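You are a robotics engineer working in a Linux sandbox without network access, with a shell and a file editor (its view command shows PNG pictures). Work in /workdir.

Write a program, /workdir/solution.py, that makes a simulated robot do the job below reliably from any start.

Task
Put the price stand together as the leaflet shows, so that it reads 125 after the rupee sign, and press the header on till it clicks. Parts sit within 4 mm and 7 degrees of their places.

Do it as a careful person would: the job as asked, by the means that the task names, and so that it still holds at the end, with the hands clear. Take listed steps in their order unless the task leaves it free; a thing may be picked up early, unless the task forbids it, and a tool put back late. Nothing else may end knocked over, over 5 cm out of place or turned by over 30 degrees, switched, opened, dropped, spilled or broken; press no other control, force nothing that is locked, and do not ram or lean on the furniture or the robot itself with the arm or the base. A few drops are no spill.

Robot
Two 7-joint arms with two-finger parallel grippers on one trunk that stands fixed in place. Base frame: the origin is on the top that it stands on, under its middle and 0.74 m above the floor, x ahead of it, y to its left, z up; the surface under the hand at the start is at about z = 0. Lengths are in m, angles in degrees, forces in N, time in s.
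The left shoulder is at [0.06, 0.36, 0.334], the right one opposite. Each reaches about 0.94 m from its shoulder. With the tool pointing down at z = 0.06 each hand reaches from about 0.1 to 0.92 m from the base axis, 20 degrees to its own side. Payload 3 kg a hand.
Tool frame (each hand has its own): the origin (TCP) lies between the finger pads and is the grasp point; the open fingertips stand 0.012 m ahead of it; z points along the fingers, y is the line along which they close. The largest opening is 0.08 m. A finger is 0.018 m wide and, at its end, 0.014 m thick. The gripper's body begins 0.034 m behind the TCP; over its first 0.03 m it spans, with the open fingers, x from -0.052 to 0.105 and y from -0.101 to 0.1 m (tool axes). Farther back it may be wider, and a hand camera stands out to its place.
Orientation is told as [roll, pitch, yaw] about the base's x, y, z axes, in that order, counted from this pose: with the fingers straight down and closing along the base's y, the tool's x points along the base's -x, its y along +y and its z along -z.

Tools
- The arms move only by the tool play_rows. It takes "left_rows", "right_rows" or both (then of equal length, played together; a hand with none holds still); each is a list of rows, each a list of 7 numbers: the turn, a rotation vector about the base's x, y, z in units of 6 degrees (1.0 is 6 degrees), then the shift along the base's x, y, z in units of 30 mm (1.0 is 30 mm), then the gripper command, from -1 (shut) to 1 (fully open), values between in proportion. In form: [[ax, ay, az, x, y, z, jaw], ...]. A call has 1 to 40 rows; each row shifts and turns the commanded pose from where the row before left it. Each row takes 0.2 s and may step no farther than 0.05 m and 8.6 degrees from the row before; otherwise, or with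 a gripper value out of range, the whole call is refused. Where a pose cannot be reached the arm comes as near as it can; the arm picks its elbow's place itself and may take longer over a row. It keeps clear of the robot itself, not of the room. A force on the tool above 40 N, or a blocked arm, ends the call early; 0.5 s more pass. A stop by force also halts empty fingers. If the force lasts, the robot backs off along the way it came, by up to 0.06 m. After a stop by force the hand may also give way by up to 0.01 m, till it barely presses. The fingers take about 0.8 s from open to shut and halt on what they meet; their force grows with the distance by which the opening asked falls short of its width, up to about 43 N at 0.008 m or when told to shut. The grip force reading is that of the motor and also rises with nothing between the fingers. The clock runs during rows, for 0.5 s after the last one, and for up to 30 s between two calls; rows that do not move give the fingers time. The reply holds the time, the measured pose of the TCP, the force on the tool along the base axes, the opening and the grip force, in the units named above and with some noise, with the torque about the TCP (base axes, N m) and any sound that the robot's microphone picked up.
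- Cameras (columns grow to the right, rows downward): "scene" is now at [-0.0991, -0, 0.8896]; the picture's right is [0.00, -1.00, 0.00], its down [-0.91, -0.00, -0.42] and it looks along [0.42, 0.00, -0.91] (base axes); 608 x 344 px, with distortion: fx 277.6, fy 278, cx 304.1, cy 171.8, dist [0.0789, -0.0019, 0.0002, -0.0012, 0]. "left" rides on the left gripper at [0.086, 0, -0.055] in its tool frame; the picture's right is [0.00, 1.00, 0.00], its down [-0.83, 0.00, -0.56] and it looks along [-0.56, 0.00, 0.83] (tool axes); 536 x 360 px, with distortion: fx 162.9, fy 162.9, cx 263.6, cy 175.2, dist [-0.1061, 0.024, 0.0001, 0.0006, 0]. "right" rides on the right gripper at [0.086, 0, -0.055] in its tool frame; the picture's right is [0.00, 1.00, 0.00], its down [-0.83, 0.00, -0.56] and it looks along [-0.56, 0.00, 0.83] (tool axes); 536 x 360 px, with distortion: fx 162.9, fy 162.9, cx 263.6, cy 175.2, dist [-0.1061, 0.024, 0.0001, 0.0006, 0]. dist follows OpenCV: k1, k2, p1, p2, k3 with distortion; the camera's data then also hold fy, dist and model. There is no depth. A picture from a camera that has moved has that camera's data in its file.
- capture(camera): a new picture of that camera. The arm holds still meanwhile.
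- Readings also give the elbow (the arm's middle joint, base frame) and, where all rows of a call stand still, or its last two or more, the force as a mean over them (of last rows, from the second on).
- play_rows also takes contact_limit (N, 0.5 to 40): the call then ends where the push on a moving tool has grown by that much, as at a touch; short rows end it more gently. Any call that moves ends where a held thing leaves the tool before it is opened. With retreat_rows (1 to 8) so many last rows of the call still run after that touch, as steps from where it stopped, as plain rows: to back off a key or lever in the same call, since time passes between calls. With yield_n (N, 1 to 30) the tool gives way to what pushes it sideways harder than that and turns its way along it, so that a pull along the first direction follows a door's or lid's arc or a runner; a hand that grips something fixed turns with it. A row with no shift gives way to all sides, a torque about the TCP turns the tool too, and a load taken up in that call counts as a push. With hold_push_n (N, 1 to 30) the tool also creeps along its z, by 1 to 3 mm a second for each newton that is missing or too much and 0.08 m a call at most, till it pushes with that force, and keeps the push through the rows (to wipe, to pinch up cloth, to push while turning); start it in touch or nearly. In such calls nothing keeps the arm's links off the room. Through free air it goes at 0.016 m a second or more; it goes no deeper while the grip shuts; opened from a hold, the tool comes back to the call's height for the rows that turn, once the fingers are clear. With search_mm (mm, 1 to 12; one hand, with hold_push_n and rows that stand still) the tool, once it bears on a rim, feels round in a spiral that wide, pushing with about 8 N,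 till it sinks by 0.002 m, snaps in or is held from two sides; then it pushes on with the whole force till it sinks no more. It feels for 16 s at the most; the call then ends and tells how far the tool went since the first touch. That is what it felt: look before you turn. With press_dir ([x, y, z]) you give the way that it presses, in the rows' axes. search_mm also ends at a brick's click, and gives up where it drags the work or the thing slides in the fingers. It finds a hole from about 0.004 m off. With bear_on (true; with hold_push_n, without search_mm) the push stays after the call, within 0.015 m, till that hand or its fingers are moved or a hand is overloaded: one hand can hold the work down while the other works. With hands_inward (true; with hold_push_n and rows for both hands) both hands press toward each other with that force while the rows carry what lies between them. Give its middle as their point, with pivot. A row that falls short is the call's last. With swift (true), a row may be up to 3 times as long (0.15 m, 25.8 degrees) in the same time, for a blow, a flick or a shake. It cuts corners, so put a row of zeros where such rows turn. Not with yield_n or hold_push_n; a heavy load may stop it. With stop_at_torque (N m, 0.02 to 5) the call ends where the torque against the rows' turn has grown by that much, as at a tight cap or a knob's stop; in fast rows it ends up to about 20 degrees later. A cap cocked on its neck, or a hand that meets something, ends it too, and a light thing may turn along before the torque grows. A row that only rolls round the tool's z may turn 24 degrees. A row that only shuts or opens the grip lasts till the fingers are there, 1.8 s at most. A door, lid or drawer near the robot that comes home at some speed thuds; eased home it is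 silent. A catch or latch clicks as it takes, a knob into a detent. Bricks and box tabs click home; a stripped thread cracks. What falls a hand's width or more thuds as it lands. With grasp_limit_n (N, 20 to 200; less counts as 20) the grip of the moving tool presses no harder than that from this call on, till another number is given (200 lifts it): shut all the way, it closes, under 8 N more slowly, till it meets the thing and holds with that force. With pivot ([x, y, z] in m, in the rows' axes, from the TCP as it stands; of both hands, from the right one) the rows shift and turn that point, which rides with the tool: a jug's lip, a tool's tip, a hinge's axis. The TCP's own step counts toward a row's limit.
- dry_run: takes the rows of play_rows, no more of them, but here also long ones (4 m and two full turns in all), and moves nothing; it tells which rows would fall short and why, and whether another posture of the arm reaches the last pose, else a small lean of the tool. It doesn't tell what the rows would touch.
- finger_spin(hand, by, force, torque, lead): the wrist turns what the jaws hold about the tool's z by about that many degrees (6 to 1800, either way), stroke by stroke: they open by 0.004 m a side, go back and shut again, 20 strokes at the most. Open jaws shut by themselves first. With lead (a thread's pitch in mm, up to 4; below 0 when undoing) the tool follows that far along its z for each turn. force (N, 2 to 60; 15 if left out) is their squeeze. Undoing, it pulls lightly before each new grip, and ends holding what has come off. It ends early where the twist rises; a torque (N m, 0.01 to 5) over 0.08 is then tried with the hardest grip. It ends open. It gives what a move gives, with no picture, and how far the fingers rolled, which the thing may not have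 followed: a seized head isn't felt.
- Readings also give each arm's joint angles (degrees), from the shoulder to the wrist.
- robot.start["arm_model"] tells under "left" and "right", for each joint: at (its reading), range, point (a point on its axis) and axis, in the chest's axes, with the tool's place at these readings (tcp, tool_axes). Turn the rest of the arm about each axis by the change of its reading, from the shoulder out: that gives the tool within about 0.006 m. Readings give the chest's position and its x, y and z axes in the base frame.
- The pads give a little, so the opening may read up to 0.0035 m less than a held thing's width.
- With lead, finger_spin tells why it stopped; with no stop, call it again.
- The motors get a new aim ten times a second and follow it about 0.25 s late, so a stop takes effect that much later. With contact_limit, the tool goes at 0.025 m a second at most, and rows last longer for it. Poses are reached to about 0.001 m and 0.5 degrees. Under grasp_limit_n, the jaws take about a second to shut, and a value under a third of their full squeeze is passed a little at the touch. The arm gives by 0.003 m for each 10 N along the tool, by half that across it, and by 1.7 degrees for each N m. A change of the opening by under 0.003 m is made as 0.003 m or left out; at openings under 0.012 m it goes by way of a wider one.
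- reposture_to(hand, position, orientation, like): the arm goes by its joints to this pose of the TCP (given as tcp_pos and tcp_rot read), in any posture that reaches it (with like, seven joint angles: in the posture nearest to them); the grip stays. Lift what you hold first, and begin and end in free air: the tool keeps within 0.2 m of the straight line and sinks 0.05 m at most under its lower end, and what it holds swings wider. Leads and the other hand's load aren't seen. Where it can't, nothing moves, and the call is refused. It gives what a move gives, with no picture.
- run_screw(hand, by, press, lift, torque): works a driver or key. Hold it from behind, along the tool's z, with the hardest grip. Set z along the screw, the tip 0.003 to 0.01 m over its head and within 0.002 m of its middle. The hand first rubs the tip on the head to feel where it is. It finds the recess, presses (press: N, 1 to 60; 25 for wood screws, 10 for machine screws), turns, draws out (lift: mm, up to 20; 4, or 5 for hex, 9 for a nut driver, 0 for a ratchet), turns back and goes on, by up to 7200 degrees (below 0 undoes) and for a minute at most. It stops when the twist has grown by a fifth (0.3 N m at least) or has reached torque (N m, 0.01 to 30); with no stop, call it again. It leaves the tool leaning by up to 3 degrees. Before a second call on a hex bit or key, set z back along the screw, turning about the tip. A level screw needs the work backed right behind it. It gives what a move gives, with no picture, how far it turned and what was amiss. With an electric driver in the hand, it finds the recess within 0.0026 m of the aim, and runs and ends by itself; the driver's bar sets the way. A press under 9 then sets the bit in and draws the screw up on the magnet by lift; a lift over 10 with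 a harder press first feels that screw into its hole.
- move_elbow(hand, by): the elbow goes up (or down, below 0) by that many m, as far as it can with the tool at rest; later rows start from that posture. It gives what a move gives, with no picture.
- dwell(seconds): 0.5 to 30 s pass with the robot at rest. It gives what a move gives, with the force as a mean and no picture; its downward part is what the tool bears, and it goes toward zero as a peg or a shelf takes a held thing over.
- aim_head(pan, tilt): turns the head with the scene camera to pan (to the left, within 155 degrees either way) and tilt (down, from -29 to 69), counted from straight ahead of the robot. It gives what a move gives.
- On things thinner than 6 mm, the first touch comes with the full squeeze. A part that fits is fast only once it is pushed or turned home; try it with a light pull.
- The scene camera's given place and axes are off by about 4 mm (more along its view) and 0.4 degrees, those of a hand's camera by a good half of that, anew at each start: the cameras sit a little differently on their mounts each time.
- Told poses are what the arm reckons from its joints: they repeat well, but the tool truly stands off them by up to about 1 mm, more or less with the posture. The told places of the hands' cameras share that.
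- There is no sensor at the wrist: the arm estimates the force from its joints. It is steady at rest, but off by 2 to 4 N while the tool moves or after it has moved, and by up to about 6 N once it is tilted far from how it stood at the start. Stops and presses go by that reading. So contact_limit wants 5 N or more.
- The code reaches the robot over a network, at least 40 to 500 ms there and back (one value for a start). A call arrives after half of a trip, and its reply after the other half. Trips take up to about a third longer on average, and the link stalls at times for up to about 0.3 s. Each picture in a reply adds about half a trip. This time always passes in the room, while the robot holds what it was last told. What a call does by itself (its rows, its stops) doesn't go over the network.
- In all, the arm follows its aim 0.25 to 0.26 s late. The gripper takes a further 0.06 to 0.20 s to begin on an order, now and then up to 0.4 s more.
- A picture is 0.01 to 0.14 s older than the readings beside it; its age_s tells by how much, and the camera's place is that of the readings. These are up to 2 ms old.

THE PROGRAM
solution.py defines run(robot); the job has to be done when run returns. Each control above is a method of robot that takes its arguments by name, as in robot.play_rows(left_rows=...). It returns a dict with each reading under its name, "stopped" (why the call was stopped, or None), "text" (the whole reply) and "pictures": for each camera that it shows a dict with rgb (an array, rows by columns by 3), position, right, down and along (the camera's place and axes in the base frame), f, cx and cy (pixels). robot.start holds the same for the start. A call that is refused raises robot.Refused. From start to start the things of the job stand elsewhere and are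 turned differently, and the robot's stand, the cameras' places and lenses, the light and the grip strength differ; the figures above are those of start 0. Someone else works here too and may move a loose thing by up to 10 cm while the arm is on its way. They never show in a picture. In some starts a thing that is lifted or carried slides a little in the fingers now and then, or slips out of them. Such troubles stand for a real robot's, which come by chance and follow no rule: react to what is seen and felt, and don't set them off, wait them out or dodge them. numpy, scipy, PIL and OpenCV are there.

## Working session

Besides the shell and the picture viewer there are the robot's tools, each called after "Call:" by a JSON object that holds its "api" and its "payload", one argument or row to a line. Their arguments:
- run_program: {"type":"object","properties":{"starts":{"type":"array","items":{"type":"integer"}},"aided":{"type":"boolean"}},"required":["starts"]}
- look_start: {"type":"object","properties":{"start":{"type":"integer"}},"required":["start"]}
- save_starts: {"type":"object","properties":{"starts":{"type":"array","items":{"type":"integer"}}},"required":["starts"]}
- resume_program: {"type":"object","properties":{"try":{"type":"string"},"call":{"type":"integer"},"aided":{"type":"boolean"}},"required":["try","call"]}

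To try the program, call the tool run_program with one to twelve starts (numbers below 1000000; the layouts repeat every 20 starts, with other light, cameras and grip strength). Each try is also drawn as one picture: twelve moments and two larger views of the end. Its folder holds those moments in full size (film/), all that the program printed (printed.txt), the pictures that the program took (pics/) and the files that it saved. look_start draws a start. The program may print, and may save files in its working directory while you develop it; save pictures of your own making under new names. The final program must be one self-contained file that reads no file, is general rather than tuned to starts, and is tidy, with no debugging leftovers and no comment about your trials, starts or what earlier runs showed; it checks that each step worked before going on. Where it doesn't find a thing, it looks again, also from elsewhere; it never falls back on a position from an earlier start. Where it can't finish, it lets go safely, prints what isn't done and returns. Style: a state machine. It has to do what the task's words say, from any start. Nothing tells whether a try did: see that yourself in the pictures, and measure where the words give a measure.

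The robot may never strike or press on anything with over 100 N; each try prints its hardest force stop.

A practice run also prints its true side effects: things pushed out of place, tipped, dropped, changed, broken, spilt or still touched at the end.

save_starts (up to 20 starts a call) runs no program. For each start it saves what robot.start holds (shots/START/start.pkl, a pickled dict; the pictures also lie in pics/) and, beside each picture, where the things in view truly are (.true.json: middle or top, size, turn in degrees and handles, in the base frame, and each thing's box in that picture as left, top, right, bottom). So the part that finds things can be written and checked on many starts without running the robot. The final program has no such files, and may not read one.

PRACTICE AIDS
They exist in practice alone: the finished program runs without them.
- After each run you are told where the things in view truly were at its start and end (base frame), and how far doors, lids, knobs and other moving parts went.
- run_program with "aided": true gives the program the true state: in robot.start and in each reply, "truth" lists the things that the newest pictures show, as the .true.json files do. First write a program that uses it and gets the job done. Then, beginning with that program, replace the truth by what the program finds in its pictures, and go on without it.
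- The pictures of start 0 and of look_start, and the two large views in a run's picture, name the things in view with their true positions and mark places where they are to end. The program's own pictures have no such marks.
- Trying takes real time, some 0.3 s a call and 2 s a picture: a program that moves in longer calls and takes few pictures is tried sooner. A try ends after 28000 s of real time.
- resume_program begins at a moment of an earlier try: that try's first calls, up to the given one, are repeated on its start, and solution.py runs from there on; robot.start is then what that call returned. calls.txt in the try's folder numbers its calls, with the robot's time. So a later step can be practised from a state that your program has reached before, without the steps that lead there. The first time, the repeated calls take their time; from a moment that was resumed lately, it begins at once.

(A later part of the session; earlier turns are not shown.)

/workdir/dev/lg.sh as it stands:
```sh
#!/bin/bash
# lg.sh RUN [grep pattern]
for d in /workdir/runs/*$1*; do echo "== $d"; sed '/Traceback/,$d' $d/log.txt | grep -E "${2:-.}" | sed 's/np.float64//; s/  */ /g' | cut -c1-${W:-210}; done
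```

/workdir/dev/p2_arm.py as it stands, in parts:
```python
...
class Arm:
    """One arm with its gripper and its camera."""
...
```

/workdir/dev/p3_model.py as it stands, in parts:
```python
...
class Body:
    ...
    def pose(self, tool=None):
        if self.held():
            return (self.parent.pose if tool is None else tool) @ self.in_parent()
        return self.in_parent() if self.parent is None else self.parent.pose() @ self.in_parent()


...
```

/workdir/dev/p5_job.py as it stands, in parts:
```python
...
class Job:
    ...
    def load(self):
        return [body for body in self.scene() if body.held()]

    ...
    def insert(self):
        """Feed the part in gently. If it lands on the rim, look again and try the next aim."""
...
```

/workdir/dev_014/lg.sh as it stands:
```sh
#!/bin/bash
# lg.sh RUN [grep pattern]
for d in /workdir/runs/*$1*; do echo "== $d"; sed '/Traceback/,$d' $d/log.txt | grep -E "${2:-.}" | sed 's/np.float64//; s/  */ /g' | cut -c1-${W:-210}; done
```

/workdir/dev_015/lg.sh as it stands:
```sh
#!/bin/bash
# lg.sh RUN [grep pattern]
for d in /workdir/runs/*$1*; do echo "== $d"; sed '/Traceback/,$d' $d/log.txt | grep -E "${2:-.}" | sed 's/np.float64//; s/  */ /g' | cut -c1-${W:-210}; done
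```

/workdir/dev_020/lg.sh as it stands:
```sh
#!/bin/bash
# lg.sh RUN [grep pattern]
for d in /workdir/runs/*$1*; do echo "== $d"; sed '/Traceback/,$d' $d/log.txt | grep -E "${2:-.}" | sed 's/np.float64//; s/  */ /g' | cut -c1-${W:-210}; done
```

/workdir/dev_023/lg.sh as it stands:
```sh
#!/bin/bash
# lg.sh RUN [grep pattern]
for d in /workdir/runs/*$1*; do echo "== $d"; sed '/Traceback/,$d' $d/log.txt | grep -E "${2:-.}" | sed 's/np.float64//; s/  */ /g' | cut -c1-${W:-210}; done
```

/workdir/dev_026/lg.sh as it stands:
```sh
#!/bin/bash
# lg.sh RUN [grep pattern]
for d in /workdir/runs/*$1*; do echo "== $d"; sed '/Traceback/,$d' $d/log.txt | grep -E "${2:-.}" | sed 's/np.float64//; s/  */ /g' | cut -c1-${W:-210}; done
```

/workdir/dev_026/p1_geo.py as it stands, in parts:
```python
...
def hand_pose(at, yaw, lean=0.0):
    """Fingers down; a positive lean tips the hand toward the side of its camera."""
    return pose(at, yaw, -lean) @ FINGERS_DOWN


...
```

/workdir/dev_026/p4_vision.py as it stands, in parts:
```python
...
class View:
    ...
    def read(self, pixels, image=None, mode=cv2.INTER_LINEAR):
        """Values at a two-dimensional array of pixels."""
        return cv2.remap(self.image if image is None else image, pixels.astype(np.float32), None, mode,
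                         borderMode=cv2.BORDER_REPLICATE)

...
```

Call:
{"api": "run_program", "payload": {
  "starts": [140,151,152,164,171,177],
  "aided": true
}}

```text
start 140: the program ran to its end; ended at 328 s after 193 calls; force stops 0; side effects: none; picture: runs/027_start140/film.png
truly, at the start (base frame, m): price stand foot middle [0.293, 0.029, 0.023], turned -23.0 degrees; square stem middle [0.213, 0.269, 0.049], turned -83.0 degrees; price frame middle [0.345, 0.285, 0.057], turned -83.0 degrees; rupee sign tile middle [0.235, -0.211, 0.043], turned -102.0 degrees; figure one tile middle [0.289, -0.289, 0.065], turned -102.0 degrees; figure two tile middle [0.317, -0.164, 0.065], turned -102.0 degrees; figure five tile middle [0.249, -0.149, 0.043], turned -102.0 degrees; offer header middle [0.271, 0.276, 0.053], turned -83.0 degrees; price stand leaflet middle [0.502, 0.03, 0.133], turned -90.0 degrees; parts holder middle [0.281, 0.277, 0.017], turned -83.0 degrees; figure three tile middle [0.303, -0.226, 0.065], turned -102.0 degrees
truly, at the end (base frame, m): price stand foot middle [0.293, 0.029, 0.023], turned -23.0 degrees; square stem middle [0.171, 0.276, 0.023], turned -173.0 degrees; price frame middle [0.345, 0.285, 0.057], turned -83.0 degrees; rupee sign tile middle [0.235, -0.211, 0.043], turned -102.0 degrees; figure one tile middle [0.289, -0.289, 0.065], turned -102.0 degrees; figure two tile middle [0.317, -0.164, 0.065], turned -102.0 degrees; figure five tile middle [0.249, -0.149, 0.043], turned -102.0 degrees; offer header middle [0.271, 0.276, 0.053], turned -83.0 degrees; figure three tile middle [0.303, -0.226, 0.065], turned -102.0 degrees; price stand leaflet middle [0.502, 0.03, 0.133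], turned -90.0 degrees; tile holder middle [0.269, -0.219, 0.02], turned -102.0 degrees; figure seven tile middle [0.221, -0.274, 0.043], turned -102.0 degrees; rakhi packet middle [-0.035, -0.675, 0.009], turned -87.0 degrees
Not done: stem, frame, header (changing hands did not succeed)

start 151: the program ran to its end; ended at 572 s after 441 calls; force stops 0; side effects: none; picture: runs/027_start151/film.png
truly, at the start (base frame, m): price stand foot middle [0.246, 0.025, 0.023], turned -51.0 degrees; square stem middle [0.21, 0.252, 0.049], turned -75.0 degrees; price frame middle [0.338, 0.286, 0.057], turned -75.0 degrees; rupee sign tile middle [0.218, -0.207, 0.043], turned -101.0 degrees; figure one tile middle [0.274, -0.284, 0.065], turned -101.0 degrees; figure two tile middle [0.299, -0.158, 0.065], turned -101.0 degrees; figure five tile middle [0.231, -0.145, 0.043], turned -101.0 degrees; offer header middle [0.266, 0.267, 0.053], turned -75.0 degrees; price stand leaflet middle [0.536, 0.003, 0.133], turned -93.0 degrees; figure three tile middle [0.287, -0.221, 0.065], turned -101.0 degrees; tile holder middle [0.252, -0.214, 0.02], turned -101.0 degrees; figure seven tile middle [0.205, -0.27, 0.043], turned -101.0 degrees; parts holder middle [0.275, 0.269, 0.017], turned -75.0 degrees
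truly, at the end (base frame, m): price stand foot middle [0.246, 0.025, 0.023], turned -51.0 degrees; square stem middle [0.246, 0.025, 0.057], turned -51.0 degrees; price frame middle [0.442, 0.329, 0.012], turned -91.0 degrees; figure one tile middle [0.274, -0.284, 0.065], turned -101.0 degrees; figure two tile middle [0.299, -0.158, 0.065], turned -101.0 degrees; offer header middle [0.266, 0.267, 0.053], turned -75.0 degrees; parts holder middle [0.275, 0.269, 0.017], turned -75.0 degrees; rakhi packet middle [-0.035, -0.675, 0.009], turned -87.0 degrees; price stand leaflet middle [0.537, 0.002, 0.133], turned -94.0 degrees
Not done: frame, header (taking up the fallen part did not succeed)

start 152: the program ran to its end; ended at 270 s after 195 calls; force stops 0; side effects: none; picture: runs/027_start152/film.png
truly, at the start (base frame, m): price stand foot middle [0.229, 0.008, 0.023], turned 51.0 degrees; square stem middle [0.21, 0.254, 0.049], turned -84.0 degrees; price frame middle [0.343, 0.267, 0.057], turned -84.0 degrees; rupee sign tile middle [0.245, -0.206, 0.043], turned -93.0 degrees; figure one tile middle [0.312, -0.273, 0.065], turned -93.0 degrees; figure two tile middle [0.318, -0.146, 0.065], turned -93.0 degrees; figure five tile middle [0.248, -0.142, 0.043], turned -93.0 degrees; offer header middle [0.268, 0.259, 0.053], turned -84.0 degrees; figure three tile middle [0.315, -0.21, 0.065], turned -93.0 degrees; price stand leaflet middle [0.514, -0.014, 0.133], turned -90.0 degrees; tile holder middle [0.28, -0.208, 0.02], turned -93.0 degrees; figure seven tile middle [0.242, -0.27, 0.043], turned -93.0 degrees; parts holder middle [0.278, 0.26, 0.017], turned -84.0 degrees
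truly, at the end (base frame, m): price stand foot middle [0.229, 0.008, 0.023], turned 51.0 degrees; square stem middle [0.174, 0.253, 0.025], turned -87.0 degrees; price frame middle [0.343, 0.267, 0.057], turned -84.0 degrees; rupee sign tile middle [0.245, -0.206, 0.043], turned -93.0 degrees; figure one tile middle [0.312, -0.273, 0.065], turned -93.0 degrees; figure two tile middle [0.318, -0.146, 0.065], turned -93.0 degrees; figure five tile middle [0.248, -0.142, 0.043], turned -93.0 degrees; offer header middle [0.268, 0.259, 0.053], turned -84.0 degrees; figure three tile middle [0.315, -0.21, 0.065], turned -93.0 degrees; price stand leaflet middle [0.514, -0.014, 0.133], turned -90.0 degrees; tile holder middle [0.28, -0.208, 0.02], turned -93.0 degrees; figure seven tile middle [0.242, -0.27, 0.043], turned -93.0 degrees; rakhi packet middle [-0.035, -0.675, 0.009], turned -87.0 degrees
Not done: stem, frame, header (changing hands did not succeed)

start 164: the program ran to its end; ended at 348 s after 196 calls; force stops 0; side effects: none; picture: runs/027_start164/film.png
truly, at the start (base frame, m): price stand foot middle [0.302, 0.027, 0.023], turned -63.0 degrees; square stem middle [0.263, 0.298, 0.049], turned -87.0 degrees; price frame middle [0.396, 0.305, 0.057], turned -87.0 degrees; rupee sign tile middle [0.29, -0.205, 0.043], turned -90.0 degrees; figure one tile middle [0.36, -0.269, 0.065], turned -90.0 degrees; figure two tile middle [0.36, -0.141, 0.065], turned -90.0 degrees; figure five tile middle [0.29, -0.141, 0.043], turned -90.0 degrees; offer header middle [0.321, 0.301, 0.053], turned -87.0 degrees; price stand leaflet middle [0.559, 0.112, 0.133], turned -94.0 degrees; figure three tile middle [0.36, -0.205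, 0.065], turned -90.0 degrees; tile holder middle [0.325, -0.205, 0.02], turned -90.0 degrees; figure seven tile middle [0.29, -0.269, 0.043], turned -90.0 degrees; parts holder middle [0.331, 0.301, 0.017], turned -87.0 degrees
truly, at the end (base frame, m): price stand foot middle [0.302, 0.027, 0.023], turned -63.0 degrees; square stem middle [0.223, 0.283, 0.023], turned 3.0 degrees; price frame middle [0.396, 0.305, 0.057], turned -87.0 degrees; rupee sign tile middle [0.29, -0.205, 0.043], turned -90.0 degrees; figure one tile middle [0.36, -0.269, 0.065], turned -90.0 degrees; figure two tile middle [0.36, -0.141, 0.065], turned -90.0 degrees; figure five tile middle [0.29, -0.141, 0.043], turned -90.0 degrees; offer header middle [0.321, 0.301, 0.053], turned -87.0 degrees; figure three tile middle [0.36, -0.205, 0.065], turned -90.0 degrees; tile holder middle [0.325, -0.205, 0.02], turned -90.0 degrees; figure seven tile middle [0.29, -0.269, 0.043], turned -90.0 degrees; price stand leaflet middle [0.559, 0.112, 0.133], turned -94.0 degrees; rakhi packet middle [0.015, -0.675, 0.009], turned -87.0 degrees
Not done: stem, frame, header (changing hands did not succeed)

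start 171: the program ran to its end; ended at 333 s after 307 calls; force stops 0; side effects: none; picture: runs/027_start171/film.png
truly, at the start (base frame, m): price stand foot middle [0.246, 0.025, 0.023], turned -51.0 degrees; square stem middle [0.21, 0.252, 0.049], turned -75.0 degrees; price frame middle [0.338, 0.286, 0.057], turned -75.0 degrees; rupee sign tile middle [0.218, -0.207, 0.043], turned -101.0 degrees; figure one tile middle [0.274, -0.284, 0.065], turned -101.0 degrees; figure two tile middle [0.299, -0.158, 0.065], turned -101.0 degrees; figure five tile middle [0.231, -0.145, 0.043], turned -101.0 degrees; offer header middle [0.266, 0.267, 0.053], turned -75.0 degrees; price stand leaflet middle [0.536, 0.003, 0.133], turned -93.0 degrees; figure three tile middle [0.287, -0.221, 0.065], turned -101.0 degrees; tile holder middle [0.252, -0.214, 0.02], turned -101.0 degrees; parts holder middle [0.275, 0.269, 0.017], turned -75.0 degrees; figure seven tile middle [0.205, -0.27, 0.043], turned -101.0 degrees
truly, at the end (base frame, m): price stand foot middle [0.246, 0.025, 0.023], turned -51.0 degrees; square stem middle [0.167, 0.245, 0.023], turned -79.0 degrees; price frame middle [0.338, 0.286, 0.057], turned -75.0 degrees; rupee sign tile middle [0.218, -0.207, 0.043], turned -101.0 degrees; figure one tile middle [0.274, -0.284, 0.065], turned -101.0 degrees; figure two tile middle [0.299, -0.158, 0.065], turned -101.0 degrees; figure five tile middle [0.231, -0.145, 0.043], turned -101.0 degrees; offer header middle [0.266, 0.267, 0.053], turned -75.0 degrees; parts holder middle [0.275, 0.269, 0.017], turned -75.0 degrees; price stand leaflet middle [0.536, 0.003, 0.133], turned -93.0 degrees
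Not done: stem, frame, header (dragging the fallen part did not succeed)

start 177: the program ran to its end; ended at 562 s after 406 calls; force stops 0; side effects: none; picture: runs/027_start177/film.png
truly, at the start (base frame, m): price stand foot middle [0.286, 0.063, 0.023], turned -165.0 degrees; square stem middle [0.26, 0.311, 0.049], turned -95.0 degrees; price frame middle [0.393, 0.299, 0.057], turned -95.0 degrees; rupee sign tile middle [0.264, -0.159, 0.043], turned -98.0 degrees; figure one tile middle [0.324, -0.232, 0.065], turned -98.0 degrees; figure two tile middle [0.342, -0.105, 0.065], turned -98.0 degrees; figure five tile middle [0.273, -0.095, 0.043], turned -98.0 degrees; offer header middle [0.318, 0.305, 0.053], turned -95.0 degrees; figure three tile middle [0.333, -0.169, 0.065], turned -98.0 degrees; price stand leaflet middle [0.583, 0.134, 0.133], turned -98.0 degrees; tile holder middle [0.299, -0.164, 0.02], turned -98.0 degrees; figure seven tile middle [0.255, -0.222, 0.043], turned -98.0 degrees; parts holder middle [0.328, 0.304, 0.017], turned -95.0 degrees
truly, at the end (base frame, m): price stand foot middle [0.286, 0.063, 0.023], turned -165.0 degrees; square stem middle [0.286, 0.063, 0.057], turned -75.0 degrees; price frame middle [0.469, 0.293, 0.012], turned -98.0 degrees; rupee sign tile middle [0.264, -0.159, 0.043], turned -98.0 degrees; figure one tile middle [0.324, -0.232, 0.065], turned -98.0 degrees; figure two tile middle [0.342, -0.105, 0.065], turned -98.0 degrees; figure five tile middle [0.273, -0.095, 0.043], turned -98.0 degrees; offer header middle [0.318, 0.305, 0.053], turned -95.0 degrees; price stand leaflet middle [0.585, 0.134, 0.133], turned -98.0 degrees; parts holder middle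 [0.328, 0.304, 0.017], turned -95.0 degrees; rakhi packet middle [0.015, -0.625, 0.009], turned -87.0 degrees
Not done: frame, header (taking up the fallen part did not succeed)
```

```bash
cd /workdir && for s in 140 164 171; do W=150 dev/lg.sh 027_start$s '[A-Z]{4}|found|plan|hold |dry|!!|ways|felt|seen' | awk '/DROP/{f=1} f' | uniq -f2 -w40 | head -32; done
```

```text
 50 101.7 DROP stem
 50 101.7 LOST ['stem'] r h=132.1 F=[ 1.5 -0.2 -1.3] w=79.9 
 52 105.6 SEARCH ['stem'] r 
 71 134.6 found q0.86 [222.9 282.3 23.4] tilt 108 up0 truth ([0.223, 0.283, 0.023], 109)
 71 134.6 CHOOSE ['stem'] r 
 72 134.6 dry (row 35: joint 5 at its end (1 is at the shoulder); short by 0.046 m and 12.0 degrees; no 
 73 134.6 dry (row 8: the arm would meet the robot's body; short by 0.035 m and 0.0 degrees; no clear po
 78 134.6 dry (row 35: joint 5 at its end (1 is at the shoulder); short by 0.046 m and 12.0 degrees; no 
 80 134.6 dry (row 8: the arm would meet the robot's body; short by 0.008 m and 0.0 degrees
 85 134.6 plan r stem None
 85 134.6 DRAG ['stem'] r 
 85 134.6 ways [[0, 43], [0, -43], [-21, 37], [-21, -37]]
 86 134.6 dry (row 4: the arm would meet the other arm; short by 0.006 m and 6.0 degrees; no clear postu
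 87 134.6 dry (row 19: the arm would meet the robot's body; short by 0.015 m and 0.0 degrees; no clear p
 88 134.6 dry (row 20: the arm would meet the robot's body; short by 0.015 m and 0.0 degrees; no clear p
 89 134.6 dry (row 3: the arm would meet the other arm; short by 0.043 m and 0.0 degrees; no clear postu
 90 134.6 dry (row 4: the arm would meet the other arm; short by 0.006 m and 6.0 degrees
 91 134.6 dry (row 19: the arm would meet the robot's body; short by 0.015 m and 0.0 degrees
 92 134.6 dry (row 20: the arm would meet the robot's body; short by 0.015 m and 0.0 degrees
 93 134.6 dry (row 3: the arm would meet the other arm; short by 0.043 m and 0.0 degrees
 94 134.6 dry (row 4: the arm would meet the other arm; short by 0.006 m and 6.0 degrees; no clear postu
 95 134.6 dry (row 19: the arm would meet the robot's body; short by 0.015 m and 0.0 degrees; no clear p
 96 134.6 dry (row 20: the arm would meet the robot's body; short by 0.015 m and 0.0 degrees; no clear p
 97 134.6 dry (row 3: the arm would meet the other arm; short by 0.043 m and 0.0 degrees; no clear postu
 97 134.6 SWAP_ARMS ['stem'] r 
104 179.9 SURVEY ['stem'] l 
112 192.5 CHOOSE ['stem'] l 
112 192.5 DRAG ['stem'] l 
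112 192.5 ways [[0, 43], [0, -43], [-21, 37], [-21, -37]]
112 192.5 SWAP_ARMS ['stem'] l 
119 215.7 SURVEY ['stem'] r 
127 228.7 CHOOSE ['stem'] r 
 50 77.4 DROP stem
 50 77.4 LOST ['stem'] r h=87.6 F=[ 0.3 -1.5 -1.6] w=79.5 
 52 80.4 SEARCH ['stem'] r 
 71 98.7 found q0.90 [172.9 246.2 23.1] tilt 110 up0 truth ([0.173, 0.245, 0.024], 111)
 71 98.7 CHOOSE ['stem'] r 
 72 98.7 dry (row 8: the arm would meet the robot's body; short by 0.039 m and 0.0 degrees
 76 98.7 dry (row 21: joint 5 at its end (1 is at the shoulder); short by 0.011 m and 4.0 degrees
 77 98.7 dry (row 8: the arm would meet the robot's body; short by 0.014 m and 0.0 degrees
 82 98.7 dry (row 10: the arm would meet the robot's body; short by 0.003 m and 0.0 degrees
 83 98.7 dry (row 8: the arm would meet the robot's body; short by 0.02 m and 0.0 degrees
 85 98.7 plan r stem None
 85 98.7 DRAG ['stem'] r 
 85 98.7 ways [[0, -43], [-21, -37], [-37, -21], [-43, 0]]
 86 98.7 dry (row 20: the arm would meet the robot's body; short by 0.019 m and 0.0 degrees
 93 119.3 seen look_down stem 0.94 z 38.3
 95 123.1 felt False [ 0.3 0.4 8.2 0.1 -0. 0.1] touch [-0.9 -1.4 0. ]
 96 124.5 SEARCH ['stem'] r 
115 141.4 found q0.93 [169.8 245.6 22.5] tilt 109 up0 truth ([0.17, 0.245, 0.023], 109)
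115 141.4 CHOOSE ['stem'] r 
116 141.4 dry (row 8: the arm would meet the robot's body; short by 0.039 m and 0.0 degrees
121 141.4 dry (row 21: joint 5 at its end (1 is at the shoulder); short by 0.01 m and 4.0 degrees
122 141.4 dry (row 8: the arm would meet the robot's body; short by 0.021 m and 0.0 degrees
126 141.4 dry (row 9: the arm would meet the robot's body; short by 0.009 m and 0.0 degrees
127 141.4 dry (row 8: the arm would meet the robot's body; short by 0.024 m and 0.0 degrees
129 141.4 plan r stem None
129 141.4 DRAG ['stem'] r 
129 141.4 ways [[0, -43], [-21, -37], [-37, -21], [-43, 0]]
130 141.4 dry (row 20: the arm would meet the robot's body; short by 0.033 m and 0.0 degrees
137 161.6 seen look_down stem 0.94 z 36.0
139 165.3 felt False [-0.5 0.7 8.3 0.3 -0.1 0.1] touch [-0.5 0.1 0.3]
140 166.7 SEARCH ['stem'] r 
159 183.4 found q0.89 [168.7 245.8 21.8] tilt 108 up0 truth ([0.168, 0.245, 0.023], 109)
```

```bash
cd /workdir && for s in 151 177; do W=190 dev/lg.sh 027_start$s '[A-Z]{4}|found|plan|hold |dry|!!|ways|felt|seen|track.* frame s' | awk '/DROP frame/{f=1} f' | uniq -f2 -w40 | head -36; done
```

```text
116 164.9 DROP frame
116 164.9 LOST ['frame'] r h=70.4 F=[-0.6 0.6 1.1] w=79.9 
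118 167.8 SEARCH ['frame'] r 
137 186.0 found q0.95 [435.8 324.7 11.3] tilt 97 up1 truth ([0.436, 0.325, 0.012], 98)
137 186.0 CHOOSE ['frame'] r 
138 186.0 dry (row 20: joint 5 at its end (1 is at the shoulder); short by 0.053 m and 13.0 degrees; no 
141 186.0 dry (row 35: joint 5 at its end (1 is at the shoulder); short by 0.048 m and 12.0 degrees; no 
143 186.0 dry (row 20: joint 5 at its end (1 is at the shoulder); short by 0.053 m and 13.0 degrees; no 
146 186.0 dry (row 34: joint 5 at its end (1 is at the shoulder); short by 0.033 m and 8.0 degrees
147 186.0 dry (row 20: joint 5 at its end (1 is at the shoulder); short by 0.081 m and 20.0 degrees
148 186.0 dry (row 35: joint 5 at its end (1 is at the shoulder); short by 0.048 m and 12.0 degrees; no 
149 186.0 dry (row 33: joint 5 at its end (1 is at the shoulder); short by 0.018 m and 5.0 degrees
150 186.0 dry (row 35: joint 5 at its end (1 is at the shoulder); short by 0.048 m and 12.0 degrees; no 
151 186.0 dry (row 20: joint 5 at its end (1 is at the shoulder); short by 0.053 m and 13.0 degrees; no 
151 186.0 plan r frame None
151 186.0 SWAP_ARMS ['frame'] r 
158 226.7 SURVEY ['frame'] l 
166 236.1 track True 4 foot s0.89 T[-0.6 -0.1 -0.3]/0.4/t0 ; frame s0.77 T[-0.2 -0.3 -0.7]/-0.6/t98 ; stem s0.71 [ 0.2 0. -0.2 0.1 0.2 -0.4] T[-0.5 -0.4 -0.7]/-0.0/t0
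166 236.1 CHOOSE ['frame'] l 
167 236.1 dry (row 34: joint 5 at its end (1 is at the shoulder); short by 0.018 m and 5.0 degrees; no c
169 236.1 dry (row 34: joint 5, 7 at its end (1 is at the shoulder); short by 0.048 m and 12.0 degrees; 
171 236.1 plan l frame c1.2 [-6. 0. 8.] y0 l82 0>0
171 236.1 TAKE_UP ['frame'] l 
173 242.8 track True 1 frame s0.92 T[-1.7 0.4 0.6]/-1.3/t98
177 246.4 track True 3 frame s0.94 T[-0.5 0.3 0. ]/-0.3/t98
177 246.4 seen look_down frame 0.92 z 17.4
180 253.1 felt True [ 0.7 -0.3 -4.7 0.2 -0.2 0.2] None [-0.9 0.6 1.1]
181 254.3 hold True [ 0.5 -0.5 -5.5 0.2 -0.2 0.2] w30.0
188 272.6 TAKE_OVER ['frame'] r 
189 272.6 dry (row 19: the arm would meet the other arm; short by 0.019 m and 0.0 degrees; no clear post
190 272.6 dry (row 14: the arm would meet the other arm; short by 0.004 m and 0.0 degrees; no clear post
191 272.6 dry (row 29: the arm would meet the other arm; short by 0.018 m and 0.0 degrees; no clear post
192 272.6 dry (row 26: the arm would meet the other arm; short by 0.047 m and 1.0 degrees; no clear post
193 272.6 dry (row 19: the arm would meet the other arm; short by 0.007 m and 0.0 degrees; no clear post
194 272.6 dry (row 14: the arm would meet the other arm; short by 0.004 m and 0.0 degrees; no clear post
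195 272.6 dry (row 19: the arm would meet the other arm; short by 0.033 m and 0.0 degrees; no clear post
121 177.3 DROP frame
121 177.3 LOST ['frame'] r h=36.8 F=[ 0.5 0.5 -1. ] w=80.0 
123 180.5 SEARCH ['frame'] r 
142 199.3 found q0.97 [464.2 288.9 11.7] tilt 97 up1 truth ([0.465, 0.288, 0.012], 98)
142 199.3 CHOOSE ['frame'] r 
143 199.3 dry (row 20: joint 5 at its end (1 is at the shoulder); short by 0.051 m and 13.0 degrees; no 
147 199.3 dry (row 35: joint 5 at its end (1 is at the shoulder); short by 0.048 m and 12.0 degrees; no 
149 199.3 dry (row 34: joint 5 at its end (1 is at the shoulder); short by 0.033 m and 8.0 degrees
151 199.3 dry (row 33: joint 5 at its end (1 is at the shoulder); short by 0.018 m and 5.0 degrees
153 199.3 dry (row 34: joint 5 at its end (1 is at the shoulder); short by 0.048 m and 12.0 degrees
154 199.3 plan r frame None
154 199.3 SWAP_ARMS ['frame'] r 
161 240.9 SURVEY ['frame'] l 
169 250.5 track True 4 foot s0.95 T[ 0.7 0.7 -0.7]/-0.6/t0 ; frame s0.74 T[-0.8 0.9 -0.3]/0.2/t98 ; stem s0.63 [ 0. -0.1 -0.3 0.2 -0.1 0.2] T[ 0.8 0.5 -1.2]/-0.3/t0
169 250.5 CHOOSE ['frame'] l 
170 250.5 dry (row 34: joint 5 at its end (1 is at the shoulder); short by 0.018 m and 5.0 degrees; no c
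174 250.5 plan l frame c3.0 [-18. 0. 8.] y0 l82 0>0
174 250.5 TAKE_UP ['frame'] l 
176 257.1 track True 1 frame s0.90 T[ 4.2 -0.8 1.4]/-0.3/t98
176 257.1 hold False [ -8.6 3.5 260.6 -1.6 -10.3 0.6] w60.1
176 257.1 SEARCH ['frame'] l 
194 273.8 found q0.91 [465.5 288.3 11.6] tilt 97 up1 truth ([0.465, 0.288, 0.012], 98)
194 273.8 CHOOSE ['frame'] l 
195 273.8 dry (row 33: joint 5 at its end (1 is at the shoulder); short by 0.047 m and 12.0 degrees; no 
196 273.8 dry (row 28: joint 5 at its end (1 is at the shoulder); short by 0.048 m and 12.0 degrees; no 
197 273.8 dry (row 33: joint 5 at its end (1 is at the shoulder); short by 0.047 m and 12.0 degrees; no 
200 273.8 dry (row 28: joint 5 at its end (1 is at the shoulder); short by 0.048 m and 12.0 degrees; no 
201 273.8 dry (row 33: joint 5 at its end (1 is at the shoulder); short by 0.047 m and 12.0 degrees; no 
203 273.8 plan l frame c3.0 [-18. 0. 8.] y0 l82 0>0
203 273.8 TAKE_UP ['frame'] l 
205 297.2 track True 1 frame s0.73 T[ 5.4 -0.2 -0.7]/-0.7/t98
209 300.9 track False 3 frame s0.38 T[ 5.4 -0.2 -0.7]/-0.7/t98
209 300.9 hold False [ 0.7 1.9 34.9 -0.2 0. 0.2] w60.1
209 300.9 SEARCH ['frame'] l 
228 319.9 found q0.97 [465.3 288.3 11.8] tilt 97 up1 truth ([0.465, 0.288, 0.012], 98)
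228 319.9 CHOOSE ['frame'] l 
```

```bash
cd /workdir && cat > /tmp/k.py <<'E'
import sys,pickle; sys.path.insert(0,'/workdir/dev'); import kin
exec(''.join(open(f'/workdir/dev/{f}.py').read() for f in('p1_geo',)))
np.set_printoptions(suppress=True,precision=0,linewidth=200)
K=kin.Arm(pickle.load(open('/workdir/shots/0/start.pkl','rb')),'left'); K.rng[6]=[-400,400]
def solve(T,q3):
    K.rng[2]=[q3-2.01,q3+2.01]
    for q0 in([25,-12,q3,150,100,90,-150],[45,10,q3,130,90,40,-150],[10,10,q3,130,60,60,-100]):
        q,ok=K.ik(T[:3,3],T[:3,:3],q0,300)
        if ok: return q
for at,across in (((.38,.06,.36),90),((.42,.0,.40),90),((.42,-.02,.40),75),((.44,-.02,.40),60),((.42,-.08,.40),75),((.42,-.08,.40),90),((.40,-.13,.40),90)):
  for q3 in(0,-30):
    print(at,across,q3,end=' ')
    for lean in(-24,0,24):
        T=pose(at,-across)@hand_pose((0,0,0),0,90+lean)@pose(yaw=180); print(solve(T,q3),end=' ')
    print()
print(T.round(2)*100)
E
python /tmp/k.py; W=250 dev/lg.sh 027_start151 '[A-Z]{4}|found|plan|hold |dry|!!' | awk '$1>=181 && $1<=260' | cut -c1-140 | uniq -f4 -w40 | head -30
```

```text
(0.38, 0.06, 0.36) 90 0 [  28.  -29.   -0.  156.   85.   54. -300.] [  19.  -21.   -0.  160.  105.   77. -320.] [  16.   -6.   -0.  160.  114.  105. -334.] 
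(0.38, 0.06, 0.36) 90 -30 [  62.  -34.  -30.  157.   75.   38. -297.] [  51.  -25.  -30.  159.  100.   66. -322.] [  45.   -7.  -30.  160.  113.  102. -335.] 
(0.42, 0.0, 0.4) 90 0 [  34.  -20.   -0.  143.   85.   50. -294.] [  27.  -15.   -0.  148.  109.   70. -316.] [  24.   -4.    0.  150.  123.   97. -329.] 
(0.42, 0.0, 0.4) 90 -30 [  68.  -24.  -30.  144.   78.   38. -292.] [  59.  -18.  -30.  147.  106.   62. -318.] [  54.   -5.  -30.  150.  122.   95. -330.] 
(0.42, -0.02, 0.4) 75 0 [  44.  -21.   -0.  144.  101.   28. -296.] [  37.  -19.   -0.  149.  130.   53. -324.] [  33.   -8.   -0.  154.  142.   87. -337.] 
(0.42, -0.02, 0.4) 75 -30 [  79.  -24.  -30.  143.   97.   17. -299.] [  69.  -21.  -30.  148.  128.   46. -331.] [  63.  -10.  -30.  153.  140.   84. -340.] 
(0.44, -0.02, 0.4) 60 0 [  49.  -17.   -0.  138.  122.   12. -308.] [  41.  -18.   -0.  147.  152.   43. -338.] [ 38. -10.  -0. 154. 160.  81.  13.] 
(0.44, -0.02, 0.4) 60 -30 [  81.  -19.  -30.  135.  131.    5. -323.] [  72.  -21.  -30.  146.  153.   38. -349.] [  67.  -11.  -30.  154.  157.   79. -351.] 
(0.42, -0.08, 0.4) 75 0 [  51.  -13.   -0.  135.  106.   23. -298.] [  44.  -12.   -0.  142.  137.   49. -329.] [  40.   -3.   -0.  147.  148.   84. -340.] 
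(0.42, -0.08, 0.4) 75 -30 [  83.  -14.  -30.  134.  105.   16. -301.] [  75.  -13.  -30.  141.  136.   45. -333.] [  70.   -3.  -30.  147.  148.   83. -341.] 
(0.42, -0.08, 0.4) 90 0 [  44.  -11.   -0.  135.   91.   42. -294.] [  38.   -8.   -0.  139.  117.   63. -318.] [  35.    2.   -0.  142.  131.   91. -331.] 
(0.42, -0.08, 0.4) 90 -30 [  76.  -13.  -30.  135.   87.   35. -294.] [  69.   -9.  -30.  139.  116.   59. -320.] [  65.    2.  -30.  142.  132.   92. -330.] 
(0.4, -0.13, 0.4) 90 0 [  51.   -7.   -0.  130.   94.   36. -294.] [  45.   -5.    0.  135.  123.   58. -321.] [  42.    4.   -0.  139.  137.   87. -333.] 
(0.4, -0.13, 0.4) 90 -30 [  82.   -8.  -30.  130.   92.   32. -294.] [  76.   -5.  -30.  135.  122.   56. -322.] [  72.    5.  -30.  139.  138.   89. -332.] 
[[   0. -100.    0.   40.]
 [  41.   -0.  -91.  -13.]
 [  91.    0.   41.   40.]
 [   0.    0.    0.  100.]]
181 254.3 hold True [ 0.5 -0.5 -5.5 0.2 -0.2 0.2] w30.0
188 272.6 TAKE_OVER ['frame'] r 
189 272.6 dry (row 19: the arm would meet the other arm; short by 0.019 m and 0.0 degrees; no clear post
190 272.6 dry (row 14: the arm would meet the other arm; short by 0.004 m and 0.0 degrees; no clear post
191 272.6 dry (row 29: the arm would meet the other arm; short by 0.018 m and 0.0 degrees; no clear post
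192 272.6 dry (row 26: the arm would meet the other arm; short by 0.047 m and 1.0 degrees; no clear post
193 272.6 dry (row 19: the arm would meet the other arm; short by 0.007 m and 0.0 degrees; no clear post
194 272.6 dry (row 14: the arm would meet the other arm; short by 0.004 m and 0.0 degrees; no clear post
195 272.6 dry (row 19: the arm would meet the other arm; short by 0.033 m and 0.0 degrees; no clear post
196 272.6 dry (row 14: the arm would meet the other arm; short by 0.004 m and 0.0 degrees; no clear post
197 272.6 dry (row 29: the arm would meet the other arm; short by 0.01 m and 0.0 degrees; no clear postu
199 272.6 dry (row 25: the arm would meet the other arm; short by 0.004 m and 0.0 degrees; no clear post
201 272.6 dry (row 20: the arm would meet the other arm; short by 0.039 m and 0.0 degrees; no clear post
202 272.6 dry (row 14: the arm would meet the other arm; short by 0.005 m and 0.0 degrees; no clear post
202 272.6 plan r frame None
202 272.6 LAY_BACK ['frame'] r 
210 293.9 CHOOSE ['frame'] l 
212 296.3 dry (row 25: the arm would meet the robot's body; short by 0.017 m and 4.0 degrees; no clear p
214 296.3 dry (row 26: joint 5 at its end (1 is at the shoulder); short by 0.05 m and 13.0 degrees; no c
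215 296.3 dry (row 25: the arm would meet the robot's body; short by 0.003 m and 1.0 degrees; no clear p
216 296.3 plan l frame c1.3 [-6. 0. 8.] y0 l82 0>0
216 296.3 TAKE_UP ['frame'] l 
226 310.0 hold True [ 0.2 -0.1 -5.9 0.1 0.6 -0. ] w30.0
233 326.6 TAKE_OVER ['frame'] r 
234 326.6 dry (row 19: the arm would meet the other arm; short by 0.023 m and 0.0 degrees; no clear post
235 326.6 dry (row 14: the arm would meet the other arm; short by 0.007 m and 0.0 degrees; no clear post
236 326.6 dry (row 29: the arm would meet the other arm; short by 0.022 m and 0.0 degrees; no clear post
237 326.6 dry (row 25: the arm would meet the other arm; short by 0.007 m and 0.0 degrees; no clear post
238 326.6 dry (row 19: the arm would meet the other arm; short by 0.032 m and 0.0 degrees; no clear post
240 326.6 dry (row 14: the arm would meet the other arm; short by 0.007 m and 0.0 degrees; no clear post
```

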